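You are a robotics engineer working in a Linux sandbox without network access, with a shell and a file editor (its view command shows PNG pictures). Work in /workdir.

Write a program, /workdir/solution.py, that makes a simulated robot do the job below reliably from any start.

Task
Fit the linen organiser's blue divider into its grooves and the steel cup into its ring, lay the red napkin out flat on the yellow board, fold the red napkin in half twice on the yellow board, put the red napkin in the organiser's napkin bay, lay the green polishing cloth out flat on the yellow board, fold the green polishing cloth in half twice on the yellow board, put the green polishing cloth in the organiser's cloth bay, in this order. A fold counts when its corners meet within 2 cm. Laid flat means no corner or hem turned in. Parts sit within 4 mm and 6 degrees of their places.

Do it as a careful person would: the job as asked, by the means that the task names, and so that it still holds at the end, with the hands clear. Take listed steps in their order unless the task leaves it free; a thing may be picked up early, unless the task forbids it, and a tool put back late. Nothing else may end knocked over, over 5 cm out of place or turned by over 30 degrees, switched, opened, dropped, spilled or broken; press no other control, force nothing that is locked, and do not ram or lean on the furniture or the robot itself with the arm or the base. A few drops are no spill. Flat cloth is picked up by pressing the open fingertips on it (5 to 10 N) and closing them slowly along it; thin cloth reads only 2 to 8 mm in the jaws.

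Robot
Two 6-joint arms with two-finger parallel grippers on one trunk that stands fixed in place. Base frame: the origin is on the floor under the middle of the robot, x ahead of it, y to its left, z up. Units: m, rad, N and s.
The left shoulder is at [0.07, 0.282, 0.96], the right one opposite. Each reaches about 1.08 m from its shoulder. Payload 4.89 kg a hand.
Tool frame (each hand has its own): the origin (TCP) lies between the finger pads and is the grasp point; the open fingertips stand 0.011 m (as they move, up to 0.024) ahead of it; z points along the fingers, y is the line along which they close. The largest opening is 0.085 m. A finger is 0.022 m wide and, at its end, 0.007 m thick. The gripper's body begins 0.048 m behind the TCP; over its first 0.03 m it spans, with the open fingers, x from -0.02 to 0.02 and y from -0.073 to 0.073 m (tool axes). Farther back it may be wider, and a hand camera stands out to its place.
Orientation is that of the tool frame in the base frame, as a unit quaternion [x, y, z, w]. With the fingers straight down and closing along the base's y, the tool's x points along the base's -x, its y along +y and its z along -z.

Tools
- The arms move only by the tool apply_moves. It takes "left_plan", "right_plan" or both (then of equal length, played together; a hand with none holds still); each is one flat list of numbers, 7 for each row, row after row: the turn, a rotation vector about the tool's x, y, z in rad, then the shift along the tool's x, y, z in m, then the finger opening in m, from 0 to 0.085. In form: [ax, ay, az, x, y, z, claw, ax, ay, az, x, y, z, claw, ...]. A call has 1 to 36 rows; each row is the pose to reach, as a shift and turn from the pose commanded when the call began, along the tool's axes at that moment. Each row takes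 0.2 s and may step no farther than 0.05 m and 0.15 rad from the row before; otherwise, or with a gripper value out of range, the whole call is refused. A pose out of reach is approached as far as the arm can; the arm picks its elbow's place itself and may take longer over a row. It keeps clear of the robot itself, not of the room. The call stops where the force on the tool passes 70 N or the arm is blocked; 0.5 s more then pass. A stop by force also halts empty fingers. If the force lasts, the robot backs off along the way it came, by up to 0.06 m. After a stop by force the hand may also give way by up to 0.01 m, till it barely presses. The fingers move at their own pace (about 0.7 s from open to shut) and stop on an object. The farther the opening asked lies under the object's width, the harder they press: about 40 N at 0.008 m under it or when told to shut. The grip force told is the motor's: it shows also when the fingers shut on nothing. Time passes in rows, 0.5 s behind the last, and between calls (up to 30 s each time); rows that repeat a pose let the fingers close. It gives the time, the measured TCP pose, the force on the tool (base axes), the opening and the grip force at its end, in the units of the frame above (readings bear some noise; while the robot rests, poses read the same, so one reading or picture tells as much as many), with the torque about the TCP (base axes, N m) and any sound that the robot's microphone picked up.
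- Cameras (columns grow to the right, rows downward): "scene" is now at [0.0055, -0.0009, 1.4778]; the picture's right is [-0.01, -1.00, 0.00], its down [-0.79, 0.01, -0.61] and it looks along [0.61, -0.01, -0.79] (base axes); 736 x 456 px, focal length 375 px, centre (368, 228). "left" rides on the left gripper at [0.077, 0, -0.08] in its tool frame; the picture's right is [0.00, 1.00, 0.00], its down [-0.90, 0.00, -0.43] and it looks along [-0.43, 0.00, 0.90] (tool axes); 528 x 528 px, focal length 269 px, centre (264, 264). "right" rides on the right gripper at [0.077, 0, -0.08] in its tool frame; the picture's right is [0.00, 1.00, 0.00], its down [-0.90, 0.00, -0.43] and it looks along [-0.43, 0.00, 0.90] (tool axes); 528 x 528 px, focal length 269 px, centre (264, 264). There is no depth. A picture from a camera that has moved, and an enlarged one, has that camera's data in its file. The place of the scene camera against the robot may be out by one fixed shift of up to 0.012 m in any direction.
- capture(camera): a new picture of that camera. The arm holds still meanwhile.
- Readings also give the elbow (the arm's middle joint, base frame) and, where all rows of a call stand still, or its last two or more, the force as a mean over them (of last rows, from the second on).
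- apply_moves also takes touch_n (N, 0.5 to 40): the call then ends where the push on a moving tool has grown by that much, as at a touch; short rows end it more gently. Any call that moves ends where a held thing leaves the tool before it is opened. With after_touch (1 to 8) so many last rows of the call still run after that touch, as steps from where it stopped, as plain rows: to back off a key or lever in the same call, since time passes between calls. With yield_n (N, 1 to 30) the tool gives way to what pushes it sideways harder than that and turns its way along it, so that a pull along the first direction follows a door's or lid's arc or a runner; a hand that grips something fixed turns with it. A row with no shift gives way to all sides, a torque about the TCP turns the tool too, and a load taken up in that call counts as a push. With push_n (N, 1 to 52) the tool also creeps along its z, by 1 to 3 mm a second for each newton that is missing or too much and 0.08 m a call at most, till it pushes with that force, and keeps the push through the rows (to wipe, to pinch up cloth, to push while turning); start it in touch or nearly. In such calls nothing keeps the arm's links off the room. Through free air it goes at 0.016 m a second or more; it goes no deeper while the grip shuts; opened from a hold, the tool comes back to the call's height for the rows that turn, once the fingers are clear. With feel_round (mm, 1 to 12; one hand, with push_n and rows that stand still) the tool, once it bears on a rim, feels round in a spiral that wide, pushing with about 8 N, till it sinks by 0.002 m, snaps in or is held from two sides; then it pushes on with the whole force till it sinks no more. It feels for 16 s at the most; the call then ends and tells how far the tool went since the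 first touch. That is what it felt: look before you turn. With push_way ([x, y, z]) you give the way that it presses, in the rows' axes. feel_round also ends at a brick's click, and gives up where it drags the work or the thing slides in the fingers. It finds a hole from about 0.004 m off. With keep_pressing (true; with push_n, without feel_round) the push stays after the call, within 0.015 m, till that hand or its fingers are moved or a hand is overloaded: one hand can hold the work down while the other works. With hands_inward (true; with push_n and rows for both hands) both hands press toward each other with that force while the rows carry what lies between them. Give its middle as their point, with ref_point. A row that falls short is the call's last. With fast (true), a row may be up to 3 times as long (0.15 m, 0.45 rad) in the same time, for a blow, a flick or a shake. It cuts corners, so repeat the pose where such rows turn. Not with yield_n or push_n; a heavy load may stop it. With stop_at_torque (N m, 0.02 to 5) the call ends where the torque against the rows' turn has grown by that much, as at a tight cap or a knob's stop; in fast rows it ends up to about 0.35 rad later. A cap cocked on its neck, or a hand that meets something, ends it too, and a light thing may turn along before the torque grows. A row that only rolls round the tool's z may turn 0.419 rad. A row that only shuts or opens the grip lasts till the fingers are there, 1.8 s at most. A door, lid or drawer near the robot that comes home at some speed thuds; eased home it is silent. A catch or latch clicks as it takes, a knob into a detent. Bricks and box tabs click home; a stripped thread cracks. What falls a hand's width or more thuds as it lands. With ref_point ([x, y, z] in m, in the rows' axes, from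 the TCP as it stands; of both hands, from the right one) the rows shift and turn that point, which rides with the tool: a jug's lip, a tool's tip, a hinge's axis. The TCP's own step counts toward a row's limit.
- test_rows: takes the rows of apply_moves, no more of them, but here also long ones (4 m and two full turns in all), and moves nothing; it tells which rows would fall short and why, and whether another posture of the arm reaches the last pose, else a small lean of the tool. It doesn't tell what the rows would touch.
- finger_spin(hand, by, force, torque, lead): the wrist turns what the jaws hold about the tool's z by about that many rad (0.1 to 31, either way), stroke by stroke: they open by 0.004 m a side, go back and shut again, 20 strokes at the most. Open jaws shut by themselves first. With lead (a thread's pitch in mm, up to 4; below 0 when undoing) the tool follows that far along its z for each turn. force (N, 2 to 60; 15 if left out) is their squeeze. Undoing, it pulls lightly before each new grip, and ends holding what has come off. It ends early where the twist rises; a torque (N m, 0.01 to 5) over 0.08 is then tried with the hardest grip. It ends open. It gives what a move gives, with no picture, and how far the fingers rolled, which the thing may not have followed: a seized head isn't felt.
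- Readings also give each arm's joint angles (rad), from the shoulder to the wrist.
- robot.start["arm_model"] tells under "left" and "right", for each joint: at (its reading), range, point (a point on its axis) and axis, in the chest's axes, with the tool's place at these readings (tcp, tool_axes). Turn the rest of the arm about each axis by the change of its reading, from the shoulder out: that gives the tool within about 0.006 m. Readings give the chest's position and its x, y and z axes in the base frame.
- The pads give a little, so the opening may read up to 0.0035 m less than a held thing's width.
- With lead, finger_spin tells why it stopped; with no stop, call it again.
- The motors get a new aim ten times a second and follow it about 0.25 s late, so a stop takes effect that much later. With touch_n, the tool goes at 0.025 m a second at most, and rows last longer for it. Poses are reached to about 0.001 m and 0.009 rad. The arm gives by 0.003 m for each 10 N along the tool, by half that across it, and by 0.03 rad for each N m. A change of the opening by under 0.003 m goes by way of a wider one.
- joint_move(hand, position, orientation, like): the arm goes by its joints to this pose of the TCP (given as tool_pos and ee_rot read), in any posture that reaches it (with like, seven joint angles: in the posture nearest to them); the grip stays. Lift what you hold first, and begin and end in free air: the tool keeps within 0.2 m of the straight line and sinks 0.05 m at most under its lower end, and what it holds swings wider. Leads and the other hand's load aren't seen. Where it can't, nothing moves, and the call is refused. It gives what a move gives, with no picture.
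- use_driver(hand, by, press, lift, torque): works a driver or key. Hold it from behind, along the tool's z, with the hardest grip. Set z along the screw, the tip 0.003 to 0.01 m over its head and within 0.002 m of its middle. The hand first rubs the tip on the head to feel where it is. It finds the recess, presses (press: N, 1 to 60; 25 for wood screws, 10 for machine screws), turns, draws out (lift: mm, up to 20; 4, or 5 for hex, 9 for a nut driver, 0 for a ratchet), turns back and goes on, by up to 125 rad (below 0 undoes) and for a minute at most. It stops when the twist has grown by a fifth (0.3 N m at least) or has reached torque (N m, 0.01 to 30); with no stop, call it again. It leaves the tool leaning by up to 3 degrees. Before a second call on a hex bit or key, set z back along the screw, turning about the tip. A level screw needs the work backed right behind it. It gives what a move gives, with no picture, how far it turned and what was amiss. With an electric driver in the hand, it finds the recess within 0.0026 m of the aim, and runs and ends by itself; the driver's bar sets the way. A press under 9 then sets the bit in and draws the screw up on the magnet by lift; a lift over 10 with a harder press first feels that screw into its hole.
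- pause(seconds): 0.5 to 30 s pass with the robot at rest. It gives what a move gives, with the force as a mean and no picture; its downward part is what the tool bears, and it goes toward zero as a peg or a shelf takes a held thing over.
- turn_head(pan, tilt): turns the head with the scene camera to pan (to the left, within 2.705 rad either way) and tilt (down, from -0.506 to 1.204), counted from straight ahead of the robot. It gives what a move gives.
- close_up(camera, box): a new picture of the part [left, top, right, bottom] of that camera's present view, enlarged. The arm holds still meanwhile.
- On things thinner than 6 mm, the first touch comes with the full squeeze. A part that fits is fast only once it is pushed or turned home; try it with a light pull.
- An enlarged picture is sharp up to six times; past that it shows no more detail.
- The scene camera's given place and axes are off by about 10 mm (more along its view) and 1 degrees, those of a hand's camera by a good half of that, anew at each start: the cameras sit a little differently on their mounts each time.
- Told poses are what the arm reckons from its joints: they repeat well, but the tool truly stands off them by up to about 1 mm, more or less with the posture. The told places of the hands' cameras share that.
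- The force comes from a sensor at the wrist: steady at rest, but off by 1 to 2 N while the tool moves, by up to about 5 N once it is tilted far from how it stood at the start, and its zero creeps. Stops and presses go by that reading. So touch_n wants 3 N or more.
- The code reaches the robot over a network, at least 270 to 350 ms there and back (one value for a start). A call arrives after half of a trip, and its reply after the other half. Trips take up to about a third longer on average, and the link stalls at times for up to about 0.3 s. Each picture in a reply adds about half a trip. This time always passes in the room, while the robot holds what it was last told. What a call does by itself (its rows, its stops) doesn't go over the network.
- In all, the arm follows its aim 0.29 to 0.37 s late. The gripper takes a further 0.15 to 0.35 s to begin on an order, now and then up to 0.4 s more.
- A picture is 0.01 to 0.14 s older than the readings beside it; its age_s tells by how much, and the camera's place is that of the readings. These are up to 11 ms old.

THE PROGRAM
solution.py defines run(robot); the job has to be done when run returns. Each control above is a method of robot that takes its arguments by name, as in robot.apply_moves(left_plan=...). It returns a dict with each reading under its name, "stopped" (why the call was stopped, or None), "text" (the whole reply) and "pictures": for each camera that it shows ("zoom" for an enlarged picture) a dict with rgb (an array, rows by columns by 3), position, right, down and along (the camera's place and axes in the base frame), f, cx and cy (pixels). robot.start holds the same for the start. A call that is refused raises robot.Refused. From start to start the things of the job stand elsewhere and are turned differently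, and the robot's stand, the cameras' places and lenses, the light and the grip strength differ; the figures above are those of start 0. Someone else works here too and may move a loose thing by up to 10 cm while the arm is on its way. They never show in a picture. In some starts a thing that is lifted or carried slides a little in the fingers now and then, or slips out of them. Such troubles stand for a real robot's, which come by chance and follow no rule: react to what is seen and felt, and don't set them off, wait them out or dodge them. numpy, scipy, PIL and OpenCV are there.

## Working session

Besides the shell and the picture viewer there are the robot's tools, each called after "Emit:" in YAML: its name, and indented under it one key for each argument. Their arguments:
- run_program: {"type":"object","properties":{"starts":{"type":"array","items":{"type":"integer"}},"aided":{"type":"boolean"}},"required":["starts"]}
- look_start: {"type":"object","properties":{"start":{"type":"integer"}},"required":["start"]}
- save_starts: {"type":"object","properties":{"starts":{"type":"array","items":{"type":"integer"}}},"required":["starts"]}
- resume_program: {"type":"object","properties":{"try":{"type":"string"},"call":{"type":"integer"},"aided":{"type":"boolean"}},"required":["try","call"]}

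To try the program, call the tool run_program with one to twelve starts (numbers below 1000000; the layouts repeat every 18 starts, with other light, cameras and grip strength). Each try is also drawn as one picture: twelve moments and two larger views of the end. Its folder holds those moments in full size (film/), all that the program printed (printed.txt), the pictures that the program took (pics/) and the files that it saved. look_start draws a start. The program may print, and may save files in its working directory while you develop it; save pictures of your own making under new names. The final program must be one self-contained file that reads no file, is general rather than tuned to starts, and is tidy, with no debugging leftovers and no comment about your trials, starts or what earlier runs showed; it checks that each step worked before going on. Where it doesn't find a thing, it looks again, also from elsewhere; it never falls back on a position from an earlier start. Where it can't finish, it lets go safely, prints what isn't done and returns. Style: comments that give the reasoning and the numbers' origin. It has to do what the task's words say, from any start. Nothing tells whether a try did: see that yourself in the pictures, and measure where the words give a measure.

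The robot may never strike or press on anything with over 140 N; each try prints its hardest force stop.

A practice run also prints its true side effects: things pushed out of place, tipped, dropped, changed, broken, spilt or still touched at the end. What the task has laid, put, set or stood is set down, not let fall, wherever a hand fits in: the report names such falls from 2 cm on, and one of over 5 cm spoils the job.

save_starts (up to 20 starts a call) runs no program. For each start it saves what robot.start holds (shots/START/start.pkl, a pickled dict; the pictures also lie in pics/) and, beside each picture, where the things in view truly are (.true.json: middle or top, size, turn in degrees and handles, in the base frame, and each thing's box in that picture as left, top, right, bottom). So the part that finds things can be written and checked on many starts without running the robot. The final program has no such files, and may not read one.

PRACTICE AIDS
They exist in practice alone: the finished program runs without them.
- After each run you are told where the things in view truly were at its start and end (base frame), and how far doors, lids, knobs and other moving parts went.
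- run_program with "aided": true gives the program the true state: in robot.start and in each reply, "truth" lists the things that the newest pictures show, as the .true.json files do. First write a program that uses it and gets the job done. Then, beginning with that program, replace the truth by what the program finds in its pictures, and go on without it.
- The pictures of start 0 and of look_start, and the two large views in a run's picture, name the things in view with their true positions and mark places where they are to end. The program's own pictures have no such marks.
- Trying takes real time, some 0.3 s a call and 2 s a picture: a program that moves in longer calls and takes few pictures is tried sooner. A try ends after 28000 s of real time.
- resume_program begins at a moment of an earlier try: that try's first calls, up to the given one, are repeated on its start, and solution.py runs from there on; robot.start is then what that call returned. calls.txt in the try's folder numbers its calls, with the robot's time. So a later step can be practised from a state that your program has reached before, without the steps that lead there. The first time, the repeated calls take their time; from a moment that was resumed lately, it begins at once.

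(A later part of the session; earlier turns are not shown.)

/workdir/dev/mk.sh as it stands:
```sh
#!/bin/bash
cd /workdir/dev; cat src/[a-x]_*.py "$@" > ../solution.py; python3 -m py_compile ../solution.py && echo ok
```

```bash
cd /workdir; cut -c1-140 runs/098_start223/log.txt | grep -v 'linen org'; cd dev; ./mk.sh; cd ..; wc -l solution.py; awk 'length > 120' solution.py | wc -l; grep -n -E 'open\(|pickle|truth|start_no|log\(' solution.py | head; diff solution.py runs/093_start238/solution.py; python3 -m pyflakes solution.py 2>&1 | head -5
```

```text
 274 c12 find_cup -> ([122.0,92.0,0.0] [866.0,-500.0,-0.0] False)
     TRUE straw cup [125.1,94.2,25.8] yaw 65.9 tilt 90
 291 c17 take right [122.0,92.0,18.0] 0.044 0.054 -> True
 306 c23 set_down_cup right 0.017 -> None
 306 c23 raise_cup [122.0,92.0,0.0] [866.0,-500.0,-0.0] False -> None
 316 c28 find_cup -> ([-70.0,38.0,0.0] [-1000.0,-0.0,-0.0] False)
     TRUE straw cup [-70.9,40.0,25.8] yaw 89.9 tilt 90
 331 c32 take left [-70.0,38.0,20.0] 0.044 0.054 -> True
 345 c38 set_down_cup left 0.035 -> None
 345 c38 raise_cup [-70.0,38.0,0.0] [-1000.0,-0.0,-0.0] False -> None
 350 c42 find_cup -> ([-72.0,34.0,0.0] [0.0,0.0,1000.0] False)
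     TRUE straw cup [-73.0,33.6,35.8] yaw 54.9 tilt 0
 381 c54 take right [-73.6,34.0,43.0] 0.044 0.054 -> True
 411 c67 insert right [143.2,181.2,44.0] 0.023 -> True
 431 c77 seat_cup [-72.0,34.0,0.0] -> True
RES done
     TRUE straw cup [143.5,181.8,36.8] yaw 44.9 tilt 0
ok
1430 solution.py
0
1004d1003
<     CREASE = 15         # newtons: twice as hard, to leave a lasting crease
1296,1309d1294
<     def crease(self):
<         """Press the strip's fold flat on the half that is carried over next.
< 
<         Left round, that fold stands up as a roll when it is bent, and keeps the packet's corners apart.
<         """
<         middle, angle = pose_of(self.corners)
<         turn = spin(UP, angle)
<         outline = (self.outline - middle) @ turn
<         for u in (OPEN / 2, .072):      # the open fingers press the middle, the end and two places between
<             v = outline[np.abs(outline[:, 0] - u) < .03, 1].max() - .008
<             self.alight(RIGHT, middle + turn @ [u, v, 0], turn @ heading(V), OPEN)
<             self.hands.press(RIGHT, self.CREASE, 6)
<             self.rise(RIGHT)
< 
1313d1297
<         self.crease()
python3.13: No module named pyflakes
```

Emit:
run_program:
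  starts: [286,287,288,289,290,291,292,293,294,295,296,297]

```text
start 286: the program ran to its end; ended at 910 s after 354 calls; force stops 0; side effects: none; picture: runs/099_start286/film.png
truly, at the start (base frame, m): divider middle [0.761, 0.025, 0.773], turned -43.0 degrees; straw cup middle [0.657, 0.113, 0.775], turned 131.0 degrees; red napkin middle [0.361, 0.035, 0.739], its own corners [[0.179, 0.032, 0.733], [0.358, -0.141, 0.731], [0.534, 0.035, 0.741], [0.358, 0.208, 0.73]], 100% lying open; yellow board top [0.615, -0.116, 0.744], turned -45.0 degrees; organiser's napkin bay top [0.764, -0.335, 0.745], turned -45.0 degrees; green polishing cloth middle [0.511, 0.171, 0.741], its own corners [[0.32, 0.162, 0.739], [0.511, -0.013, 0.747], [0.692, 0.177, 0.741], [0.503, 0.351, 0.73]], 100% lying open; organiser's cloth bay top [0.887, -0.212, 0.745], turned -45.0 degrees; measure leaflet middle [0.849, 0.423, 0.873], turned 45.0 degrees; linen organiser middle [0.804, -0.253, 0.757], turned -45.0 degrees; divider rest middle [0.761, 0.025, 0.75], turned -43.0 degrees
truly, at the end (base frame, m): divider middle [0.825, -0.274, 0.772], turned -45.0 degrees; straw cup middle [0.845, -0.09, 0.78], turned 123.0 degrees; red napkin middle [0.757, -0.331, 0.748], its own corners [[0.846, -0.333, 0.746], [0.843, -0.337, 0.747], [0.835, -0.331, 0.752], [0.836, -0.325, 0.746]], 27% lying open; yellow board top [0.615, -0.116, 0.744], turned -45.0 degrees; organiser's napkin bay top [0.764, -0.335, 0.745], turned -45.0 degrees; green polishing cloth middle [0.896, -0.22, 0.749], its own corners [[0.896, -0.128, 0.748], [0.901, -0.132, 0.75], [0.897, -0.137, 0.751], [0.895, -0.137, 0.746]], 27% lying open; organiser's cloth bay top [0.887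, -0.212, 0.745], turned -45.0 degrees; linen organiser middle [0.804, -0.253, 0.757], turned -45.0 degrees

start 287: the program ran to its end; ended at 870 s after 337 calls; force stops 0; side effects: none; picture: runs/099_start287/film.png
truly, at the start (base frame, m): divider middle [0.798, 0.194, 0.773], turned -47.0 degrees; straw cup middle [0.711, 0.286, 0.775], turned 142.0 degrees; red napkin middle [0.392, 0.211, 0.739], its own corners [[0.22, 0.205, 0.712], [0.387, 0.042, 0.718], [0.565, 0.206, 0.741], [0.395, 0.385, 0.732]], 100% lying open; yellow board top [0.651, 0.061, 0.744], turned -45.0 degrees; organiser's napkin bay top [0.799, -0.158, 0.745], turned -45.0 degrees; green polishing cloth middle [0.551, 0.351, 0.741], its own corners [[0.361, 0.326, 0.742], [0.567, 0.167, 0.747], [0.73, 0.373, 0.741], [0.532, 0.524, 0.717]], 100% lying open; organiser's cloth bay top [0.922, -0.035, 0.745], turned -45.0 degrees; linen organiser middle [0.84, -0.076, 0.757], turned -45.0 degrees; measure leaflet middle [0.885, 0.6, 0.873], turned 45.0 degrees
truly, at the end (base frame, m): divider middle [0.863, -0.097, 0.772], turned -45.0 degrees; straw cup middle [0.881, 0.089, 0.78], turned 132.0 degrees; red napkin middle [0.788, -0.149, 0.749], its own corners [[0.875, -0.152, 0.747], [0.872, -0.159, 0.748], [0.867, -0.153, 0.749], [0.866, -0.147, 0.746]], 28% lying open; yellow board top [0.651, 0.061, 0.744], turned -45.0 degrees; organiser's napkin bay top [0.8, -0.158, 0.745], turned -45.0 degrees; green polishing cloth middle [0.927, -0.04, 0.749], its own corners [[0.927, 0.051, 0.748], [0.932, 0.048, 0.75], [0.926, 0.044, 0.75], [0.929, 0.044, 0.746]], 27% lying open; organiser's cloth bay top [0.923, -0.035, 0.745], turned -45.0 degrees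; linen organiser middle [0.841, -0.076, 0.757], turned -45.0 degrees

start 288: the program ran to its end; ended at 955 s after 373 calls; force stops 0; side effects: none; picture: runs/099_start288/film.png
truly, at the start (base frame, m): divider middle [0.856, 0.049, 0.773], turned -47.0 degrees; straw cup middle [0.77, 0.16, 0.775], turned 129.0 degrees; red napkin middle [0.476, 0.061, 0.739], its own corners [[0.304, 0.094, 0.717], [0.448, -0.091, 0.698], [0.644, 0.02, 0.747], [0.512, 0.231, 0.741]], 100% lying open; yellow board top [0.721, -0.081, 0.744], turned -45.0 degrees; organiser's napkin bay top [0.87, -0.3, 0.745], turned -45.0 degrees; green polishing cloth middle [0.612, 0.219, 0.739], its own corners [[0.43, 0.203, 0.715], [0.611, 0.035, 0.745], [0.792, 0.225, 0.741], [0.616, 0.388, 0.709]], 100% lying open; organiser's cloth bay top [0.993, -0.177, 0.745], turned -45.0 degrees; measure leaflet middle [0.956, 0.459, 0.873], turned 45.0 degrees; linen organiser middle [0.91, -0.217, 0.757], turned -45.0 degrees
truly, at the end (base frame, m): divider middle [0.933, -0.24, 0.772], turned -45.0 degrees; straw cup middle [0.953, -0.054, 0.78], turned 117.0 degrees; red napkin middle [0.863, -0.294, 0.748], its own corners [[0.951, -0.296, 0.747], [0.948, -0.306, 0.75], [0.939, -0.298, 0.753], [0.94, -0.293, 0.746]], 28% lying open; yellow board top [0.721, -0.081, 0.744], turned -45.0 degrees; organiser's napkin bay top [0.87, -0.3, 0.745], turned -45.0 degrees; green polishing cloth middle [1.004, -0.184, 0.75], its own corners [[1.001, -0.093, 0.748], [1.008, -0.097, 0.75], [1.002, -0.099, 0.751], [1.002, -0.1, 0.746]], 29% lying open; organiser's cloth bay top [0.994, -0.178, 0.745], turned -45.0 degrees; linen organiser middle [0.911, -0.218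, 0.757], turned -45.0 degrees

start 289: the program ran to its end; ended at 878 s after 344 calls; force stops 0; side effects: none; picture: runs/099_start289/film.png
truly, at the start (base frame, m): divider middle [0.868, 0.121, 0.773], turned -44.0 degrees; straw cup middle [0.769, 0.215, 0.775], turned 140.0 degrees; red napkin middle [0.487, 0.099, 0.738], its own corners [[0.322, 0.108, 0.701], [0.502, -0.064, 0.709], [0.659, 0.104, 0.745], [0.476, 0.273, 0.741]], 96% lying open; yellow board top [0.721, -0.01, 0.744], turned -45.0 degrees; organiser's napkin bay top [0.87, -0.229, 0.745], turned -45.0 degrees; green polishing cloth middle [0.625, 0.293, 0.74], its own corners [[0.435, 0.277, 0.734], [0.632, 0.109, 0.747], [0.806, 0.306, 0.741], [0.618, 0.464, 0.711]], 100% lying open; organiser's cloth bay top [0.993, -0.106, 0.745], turned -45.0 degrees; linen organiser middle [0.91, -0.147, 0.757], turned -45.0 degrees
truly, at the end (base frame, m): divider middle [0.931, -0.167, 0.772], turned -45.0 degrees; straw cup middle [0.953, 0.017, 0.78], turned 145.0 degrees; red napkin middle [0.863, -0.226, 0.749], its own corners [[0.95, -0.224, 0.747], [0.948, -0.232, 0.747], [0.944, -0.224, 0.75], [0.94, -0.218, 0.746]], 27% lying open; yellow board top [0.721, -0.01, 0.744], turned -45.0 degrees; organiser's napkin bay top [0.87, -0.229, 0.745], turned -45.0 degrees; green polishing cloth middle [1.001, -0.111, 0.749], its own corners [[0.998, -0.019, 0.748], [1.006, -0.024, 0.749], [0.999, -0.028, 0.75], [0.998, -0.027, 0.746]], 28% lying open; organiser's cloth bay top [0.993, -0.106, 0.745], turned -45.0 degrees; linen organiser middle [0.911, -0.147, 0.757], turned -45.0 degrees

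start 290: the program ran to its end; ended at 18 s after 14 calls; force stops 0; side effects: none; picture: runs/099_start290/film.png
truly, at the start (base frame, m): divider middle [0.832, 0.082, 0.773], turned -40.0 degrees; straw cup middle [0.745, 0.177, 0.775], turned 142.0 degrees; red napkin middle [0.439, 0.084, 0.739], its own corners [[0.259, 0.099, 0.727], [0.435, -0.075, 0.702], [0.61, 0.069, 0.748], [0.449, 0.258, 0.741]], 100% lying open; yellow board top [0.686, -0.045, 0.744], turned -45.0 degrees; organiser's napkin bay top [0.834, -0.264, 0.745], turned -45.0 degrees; green polishing cloth middle [0.578, 0.249, 0.739], its own corners [[0.409, 0.26, 0.698], [0.542, 0.069, 0.741], [0.756, 0.22, 0.741], [0.603, 0.429, 0.732]], 100% lying open; organiser's cloth bay top [0.957, -0.141, 0.745], turned -45.0 degrees; linen organiser middle [0.875, -0.182, 0.757], turned -45.0 degrees; divider rest middle [0.832, 0.082, 0.75], turned -40.0 degrees; measure leaflet middle [0.92, 0.494, 0.873], turned 45.0 degrees
truly, at the end (base frame, m): divider middle [0.832, 0.082, 0.773], turned -40.0 degrees; straw cup middle [0.745, 0.177, 0.775], turned 142.0 degrees; red napkin middle [0.439, 0.084, 0.739], its own corners [[0.259, 0.099, 0.727], [0.435, -0.075, 0.702], [0.61, 0.069, 0.748], [0.449, 0.258, 0.741]], 100% lying open; yellow board top [0.686, -0.045, 0.744], turned -45.0 degrees; organiser's napkin bay top [0.834, -0.264, 0.745], turned -45.0 degrees; green polishing cloth middle [0.578, 0.249, 0.739], its own corners [[0.409, 0.26, 0.698], [0.542, 0.069, 0.741], [0.756, 0.22, 0.741], [0.603, 0.429, 0.732]], 100% lying open; organiser's cloth bay top [0.957, -0.141, 0.745], turned -45.0 degrees
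Stopped: the yellow board and the organiser were not found. Not done: find the board and the organiser, fit the divider, fit the cup, lay out the red napkin, fold the red napkin once, fold the red napkin again, put the red napkin in its bay, lay out the green cloth, fold the green cloth once, fold the green cloth again, put the green cloth in its bay.

start 291: the program ran to its end; ended at 916 s after 348 calls; force stops 0; side effects: none; picture: runs/099_start291/film.png
truly, at the start (base frame, m): divider middle [0.796, 0.122, 0.773], turned -44.0 degrees; straw cup middle [0.684, 0.228, 0.775], turned 147.0 degrees; red napkin middle [0.421, 0.115, 0.74], its own corners [[0.251, 0.095, 0.709], [0.443, -0.061, 0.74], [0.592, 0.143, 0.746], [0.39, 0.287, 0.74]], 100% lying open; yellow board top [0.651, -0.01, 0.744], turned -45.0 degrees; organiser's napkin bay top [0.799, -0.229, 0.745], turned -45.0 degrees; green polishing cloth middle [0.553, 0.311, 0.738], its own corners [[0.377, 0.292, 0.707], [0.549, 0.128, 0.742], [0.733, 0.314, 0.741], [0.562, 0.476, 0.703]], 98% lying open; organiser's cloth bay top [0.922, -0.106, 0.745], turned -45.0 degrees; linen organiser middle [0.84, -0.147, 0.757], turned -45.0 degrees; divider rest middle [0.796, 0.122, 0.75], turned -44.0 degrees; measure leaflet middle [0.885, 0.529, 0.873], turned 45.0 degrees
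truly, at the end (base frame, m): divider middle [0.861, -0.168, 0.772], turned -45.0 degrees; straw cup middle [0.88, 0.018, 0.78], turned 144.0 degrees; red napkin middle [0.79, -0.224, 0.748], its own corners [[0.878, -0.226, 0.747], [0.876, -0.231, 0.747], [0.869, -0.225, 0.752], [0.867, -0.221, 0.746]], 28% lying open; yellow board top [0.651, -0.01, 0.744], turned -45.0 degrees; organiser's napkin bay top [0.799, -0.229, 0.745], turned -45.0 degrees; green polishing cloth middle [0.934, -0.113, 0.749], its own corners [[0.934, -0.022, 0.748], [0.938, -0.026, 0.749], [0.931, -0.028, 0.75], [0.935, -0.03, 0.746]], 28% lying open; organiser's cloth bay top [0.922, -0.106, 0.745], turned -45.0 degrees; linen organiser middle [0.84, -0.147, 0.757], turned -45.0 degrees

start 292: the program ran to its end; ended at 930 s after 356 calls; force stops 0; side effects: none; picture: runs/099_start292/film.png
truly, at the start (base frame, m): divider middle [0.794, 0.06, 0.773], turned -46.0 degrees; straw cup middle [0.697, 0.147, 0.775], turned 146.0 degrees; red napkin middle [0.44, 0.053, 0.741], its own corners [[0.257, 0.052, 0.741], [0.434, -0.124, 0.74], [0.614, 0.053, 0.745], [0.437, 0.228, 0.741]], 100% lying open; yellow board top [0.651, -0.081, 0.744], turned -45.0 degrees; organiser's napkin bay top [0.799, -0.3, 0.745], turned -45.0 degrees; green polishing cloth middle [0.549, 0.229, 0.739], its own corners [[0.387, 0.23, 0.69], [0.514, 0.048, 0.741], [0.727, 0.202, 0.741], [0.571, 0.402, 0.718]], 99% lying open; organiser's cloth bay top [0.922, -0.177, 0.745], turned -45.0 degrees; divider rest middle [0.794, 0.06, 0.75], turned -46.0 degrees; linen organiser middle [0.84, -0.217, 0.757], turned -45.0 degrees; measure leaflet middle [0.885, 0.459,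 0.873], turned 45.0 degrees; valve spring middle [0.933, 0.099, 0.763], turned 135.0 degrees
truly, at the end (base frame, m): divider middle [0.861, -0.238, 0.772], turned -45.0 degrees; straw cup middle [0.881, -0.054, 0.78], turned 135.0 degrees; red napkin middle [0.792, -0.295, 0.748], its own corners [[0.881, -0.299, 0.747], [0.878, -0.305, 0.748], [0.873, -0.298, 0.749], [0.871, -0.294, 0.746]], 28% lying open; yellow board top [0.651, -0.081, 0.744], turned -45.0 degrees; organiser's napkin bay top [0.799, -0.3, 0.745], turned -45.0 degrees; green polishing cloth middle [0.932, -0.185, 0.749], its own corners [[0.93, -0.095, 0.748], [0.937, -0.099, 0.749], [0.931, -0.1, 0.75], [0.932, -0.103, 0.746]], 28% lying open; organiser's cloth bay top [0.922, -0.177, 0.745], turned -45.0 degrees; linen organiser middle [0.84, -0.217, 0.757], turned -45.0 degrees

start 293: the program ran to its end; ended at 896 s after 345 calls; force stops 0; side effects: none; picture: runs/099_start293/film.png
truly, at the start (base frame, m): divider middle [0.833, -0.058, 0.773], turned -44.0 degrees; straw cup middle [0.792, 0.057, 0.775], turned -61.0 degrees; red napkin middle [0.436, -0.057, 0.739], its own corners [[0.256, -0.037, 0.73], [0.433, -0.208, 0.694], [0.607, -0.079, 0.748], [0.452, 0.116, 0.741]], 100% lying open; yellow board top [0.686, -0.187, 0.744], turned -45.0 degrees; organiser's napkin bay top [0.834, -0.406, 0.745], turned -45.0 degrees; green polishing cloth middle [0.574, 0.106, 0.74], its own corners [[0.385, 0.086, 0.733], [0.585, -0.077, 0.747], [0.754, 0.123, 0.741], [0.567, 0.275, 0.708]], 100% lying open; organiser's cloth bay top [0.957, -0.283, 0.745], turned -45.0 degrees; linen organiser middle [0.875, -0.324, 0.757], turned -45.0 degrees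; divider rest middle [0.833, -0.058, 0.75], turned -44.0 degrees
truly, at the end (base frame, m): divider middle [0.896, -0.345, 0.772], turned -45.0 degrees; straw cup middle [0.913, -0.16, 0.78], turned -77.0 degrees; red napkin middle [0.828, -0.403, 0.748], its own corners [[0.917, -0.401, 0.747], [0.913, -0.406, 0.748], [0.904, -0.402, 0.75], [0.909, -0.398, 0.746]], 28% lying open; yellow board top [0.686, -0.187, 0.744], turned -45.0 degrees; organiser's napkin bay top [0.834, -0.406, 0.745], turned -45.0 degrees; green polishing cloth middle [0.965, -0.29, 0.75], its own corners [[0.959, -0.199, 0.748], [0.966, -0.205, 0.749], [0.961, -0.205, 0.75], [0.962, -0.206, 0.746]], 27% lying open; organiser's cloth bay top [0.956, -0.282, 0.745], turned -45.0 degrees; linen organiser middle [0.874, -0.323, 0.757], turned -45.0 degrees

start 294: the program ran to its end; ended at 843 s after 324 calls; force stops 0; side effects: none; picture: runs/099_start294/film.png
truly, at the start (base frame, m): divider middle [0.799, 0.198, 0.773], turned -44.0 degrees; straw cup middle [0.707, 0.283, 0.775], turned 127.0 degrees; red napkin middle [0.408, 0.184, 0.739], its own corners [[0.239, 0.186, 0.706], [0.419, 0.014, 0.717], [0.58, 0.193, 0.748], [0.394, 0.358, 0.74]], 100% lying open; yellow board top [0.651, 0.061, 0.744], turned -45.0 degrees; organiser's napkin bay top [0.799, -0.158, 0.745], turned -45.0 degrees; green polishing cloth middle [0.553, 0.373, 0.739], its own corners [[0.373, 0.362, 0.711], [0.542, 0.189, 0.743], [0.733, 0.37, 0.741], [0.561, 0.546, 0.715]], 99% lying open; organiser's cloth bay top [0.922, -0.035, 0.745], turned -45.0 degrees; measure leaflet middle [0.885, 0.6, 0.873], turned 45.0 degrees; divider rest middle [0.799, 0.198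, 0.75], turned -44.0 degrees; linen organiser middle [0.84, -0.076, 0.757], turned -45.0 degrees
truly, at the end (base frame, m): divider middle [0.861, -0.098, 0.772], turned -45.0 degrees; straw cup middle [0.881, 0.087, 0.78], turned 118.0 degrees; red napkin middle [0.79, -0.15, 0.751], its own corners [[0.875, -0.142, 0.746], [0.876, -0.144, 0.746], [0.871, -0.134, 0.751], [0.858, -0.13, 0.746]], 28% lying open; yellow board top [0.651, 0.061, 0.744], turned -45.0 degrees; organiser's napkin bay top [0.799, -0.158, 0.745], turned -45.0 degrees; green polishing cloth middle [0.93, -0.046, 0.749], its own corners [[0.928, 0.045, 0.747], [0.933, 0.042, 0.749], [0.928, 0.039, 0.75], [0.931, 0.036, 0.746]], 28% lying open; organiser's cloth bay top [0.922, -0.035, 0.745], turned -45.0 degrees; linen organiser middle [0.84, -0.076, 0.757], turned -45.0 degrees

start 295: the program ran to its end; ended at 896 s after 345 calls; force stops 0; side effects: none; picture: runs/099_start295/film.png
truly, at the start (base frame, m): divider middle [0.829, -0.052, 0.773], turned -42.0 degrees; straw cup middle [0.739, 0.035, 0.775], turned 137.0 degrees; red napkin middle [0.437, -0.04, 0.739], its own corners [[0.266, -0.015, 0.711], [0.409, -0.199, 0.705], [0.606, -0.074, 0.749], [0.467, 0.133, 0.741]], 100% lying open; yellow board top [0.686, -0.187, 0.744], turned -45.0 degrees; organiser's napkin bay top [0.834, -0.406, 0.745], turned -45.0 degrees; green polishing cloth middle [0.591, 0.119, 0.74], its own corners [[0.413, 0.13, 0.707], [0.561, -0.063, 0.742], [0.771, 0.095, 0.741], [0.61, 0.292, 0.717]], 100% lying open; organiser's cloth bay top [0.957, -0.283, 0.745], turned -45.0 degrees
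truly, at the end (base frame, m): divider middle [0.896, -0.344, 0.772], turned -45.0 degrees; straw cup middle [0.916, -0.159, 0.78], turned 127.0 degrees; red napkin middle [0.827, -0.396, 0.749], its own corners [[0.914, -0.389, 0.746], [0.915, -0.39, 0.746], [0.906, -0.384, 0.755], [0.9, -0.383, 0.746]], 28% lying open; yellow board top [0.686, -0.187, 0.744], turned -45.0 degrees; organiser's napkin bay top [0.834, -0.406, 0.745], turned -45.0 degrees; green polishing cloth middle [0.966, -0.289, 0.749], its own corners [[0.96, -0.198, 0.748], [0.968, -0.203, 0.749], [0.962, -0.206, 0.75], [0.963, -0.203, 0.746]], 29% lying open; organiser's cloth bay top [0.957, -0.283, 0.745], turned -45.0 degrees; linen organiser middle [0.875, -0.324, 0.757], turned -45.0 degrees

start 296: the program ran to its end; ended at 1021 s after 395 calls; force stops 0; side effects: none; picture: runs/099_start296/film.png
truly, at the start (base frame, m): divider middle [0.911, 0.092, 0.773], turned -51.0 degrees; straw cup middle [0.788, 0.189, 0.775], turned 136.0 degrees; red napkin middle [0.517, 0.116, 0.74], its own corners [[0.341, 0.119, 0.717], [0.5, -0.06, 0.739], [0.69, 0.106, 0.741], [0.527, 0.288, 0.729]], 100% lying open; yellow board top [0.757, -0.045, 0.744], turned -45.0 degrees; organiser's napkin bay top [0.905, -0.264, 0.745], turned -45.0 degrees; green polishing cloth middle [0.656, 0.266, 0.739], its own corners [[0.473, 0.259, 0.716], [0.647, 0.082, 0.742], [0.837, 0.263, 0.741], [0.666, 0.436, 0.71]], 100% lying open; organiser's cloth bay top [1.028, -0.141, 0.745], turned -45.0 degrees; measure leaflet middle [0.991, 0.494, 0.873], turned 45.0 degrees
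truly, at the end (base frame, m): divider middle [0.968, -0.202, 0.772], turned -45.0 degrees; straw cup middle [0.989, -0.018, 0.78], turned 125.0 degrees; red napkin middle [0.896, -0.258, 0.749], its own corners [[0.984, -0.26, 0.747], [0.981, -0.268, 0.748], [0.975, -0.263, 0.752], [0.975, -0.256, 0.746]], 29% lying open; yellow board top [0.757, -0.045, 0.744], turned -45.0 degrees; organiser's napkin bay top [0.906, -0.264, 0.745], turned -45.0 degrees; green polishing cloth middle [1.039, -0.152, 0.751], its own corners [[1.037, -0.059, 0.746], [1.046, -0.061, 0.746], [1.035, -0.067, 0.751], [1.039, -0.08, 0.746]], 29% lying open; organiser's cloth bay top [1.029, -0.142, 0.745], turned -45.0 degrees; linen organiser middle [0.947, -0.182, 0.757], turned -45.0 degrees

start 297: the program ran to its end; ended at 888 s after 346 calls; force stops 0; side effects: none; picture: runs/099_start297/film.png
truly, at the start (base frame, m): divider middle [0.881, 0.128, 0.773], turned -49.0 degrees; straw cup middle [0.762, 0.244, 0.775], turned 134.0 degrees; red napkin middle [0.473, 0.136, 0.74], its own corners [[0.292, 0.144, 0.733], [0.462, -0.035, 0.721], [0.646, 0.126, 0.746], [0.481, 0.31, 0.736]], 100% lying open; yellow board top [0.721, -0.01, 0.744], turned -45.0 degrees; organiser's napkin bay top [0.87, -0.229, 0.745], turned -45.0 degrees; green polishing cloth middle [0.612, 0.293, 0.739], its own corners [[0.424, 0.276, 0.73], [0.62, 0.11, 0.745], [0.792, 0.307, 0.741], [0.611, 0.458, 0.703]], 99% lying open; organiser's cloth bay top [0.993, -0.106, 0.745], turned -45.0 degrees
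truly, at the end (base frame, m): divider middle [0.932, -0.169, 0.772], turned -45.0 degrees; straw cup middle [0.95, 0.017, 0.78], turned 138.0 degrees; red napkin middle [0.858, -0.225, 0.748], its own corners [[0.949, -0.222, 0.747], [0.941, -0.234, 0.748], [0.933, -0.229, 0.75], [0.939, -0.22, 0.746]], 28% lying open; yellow board top [0.721, -0.01, 0.744], turned -45.0 degrees; organiser's napkin bay top [0.87, -0.229, 0.745], turned -45.0 degrees; green polishing cloth middle [1.0, -0.114, 0.749], its own corners [[0.995, -0.02, 0.748], [1.004, -0.03, 0.749], [0.998, -0.032, 0.75], [0.998, -0.028, 0.746]], 28% lying open; organiser's cloth bay top [0.993, -0.106, 0.745], turned -45.0 degrees; linen organiser middle [0.91, -0.147, 0.757], turned -45.0 degrees
```

```bash
cd /workdir; ls runs/099_start290 runs/099_start290/pics; cat runs/099_start290/printed.txt; cat runs/099_start290/calls.txt | head -30; ls dev dev/src; wc -l dev/src/*
```

```text
runs/099_start290:
calls.txt
film
film.png
pics
printed.txt
solution.py

runs/099_start290/pics:
000_left.json
000_left.png
000_right.json
000_right.png
000_scene.json
000_scene.png
001_scene.json
001_scene.png
004_scene.json
004_scene.png
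006_scene.json
006_scene.png
008_scene.json
008_scene.png
010_scene.json
010_scene.png
012_scene.json
012_scene.png
014_scene.json
014_scene.png
Stopped: the yellow board and the organiser were not found. Not done: find the board and the organiser, fit the divider, fit the cup, lay out the red napkin, fold the red napkin once, fold the red napkin again, put the red napkin in its bay, lay out the green cloth, fold the green cloth once, fold the green cloth again, put the green cloth in its bay.
1 0.2 s capture
2 3.5 s apply_moves
3 4.9 s turn_head
4 5.3 s capture
5 7.0 s turn_head
6 7.3 s capture
7 9.3 s turn_head
8 9.6 s capture
9 11.9 s turn_head
10 12.2 s capture
11 14.8 s turn_head
12 15.2 s capture
13 17.2 s turn_head
14 17.5 s capture
dev:
bias.py
both.py
cal0.py
cal1.py
cal2.py
colours.py
crop.py
dbg.py
e1.py
e10.py
e11.py
e12.py
e2.py
e3.py
e4.py
e5.py
e6.py
e7.py
e8.py
e9.py
end.py
f1.py
f2.py
f2b.py
f2s.py
hooks.py
hp.py
hp2.py
hp3.py
hp4.py
jump.py
kin.py
last.sh
lib0.py
lib1.py
lr.sh
lv.sh
lv2.py
lvn.sh
mk.sh
mode.py
mont.py
nv.py
old_cloths.py
pk.py
plan.py
pv.py
queue
r1.py
r2.py
reach.py
res.sh
rest.py
sg.py
sheet93.py
shots.py
src
src_ctx10
src_ctx11
src_ctx12
src_ctx13
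src_ctx14a
src_ctx15a
src_ctx16_run093
src_ctx16b
src_ctx7
src_ctx8
src_ctx9
st.py
st2.py
state
sum.py
sw.py
t1.py
t2.py
t3.py
tab.py
tcal.py
tly.py
tri.py
tst.py
tv1.py
tv2.py
tv3.py
tv4.py
use.sh
x0.py
x1.py
x10.py
x11.py
x12.py
x13.py
x14.py
x15.py
x16.py
x17.py
x18.py
x2.py
x20.py
x21.py
x22.py
x23.py
x24.py
x25.py
x26.py
x27.py
x28.py
x29.py
x3.py
x30.py
x31.py
x32.py
x4.py
x5.py
x6.py
x7.py
x8.py
x9.py
zoom93.py

dev/src:
a_head.py
b_motion.py
c_vision.py
d_eyes.py
e_parts.py
f_cloths.py
g_run.py
   92 dev/src/a_head.py
  178 dev/src/b_motion.py
  229 dev/src/c_vision.py
  152 dev/src/d_eyes.py
  302 dev/src/e_parts.py
  442 dev/src/f_cloths.py
   35 dev/src/g_run.py
 1430 total
```

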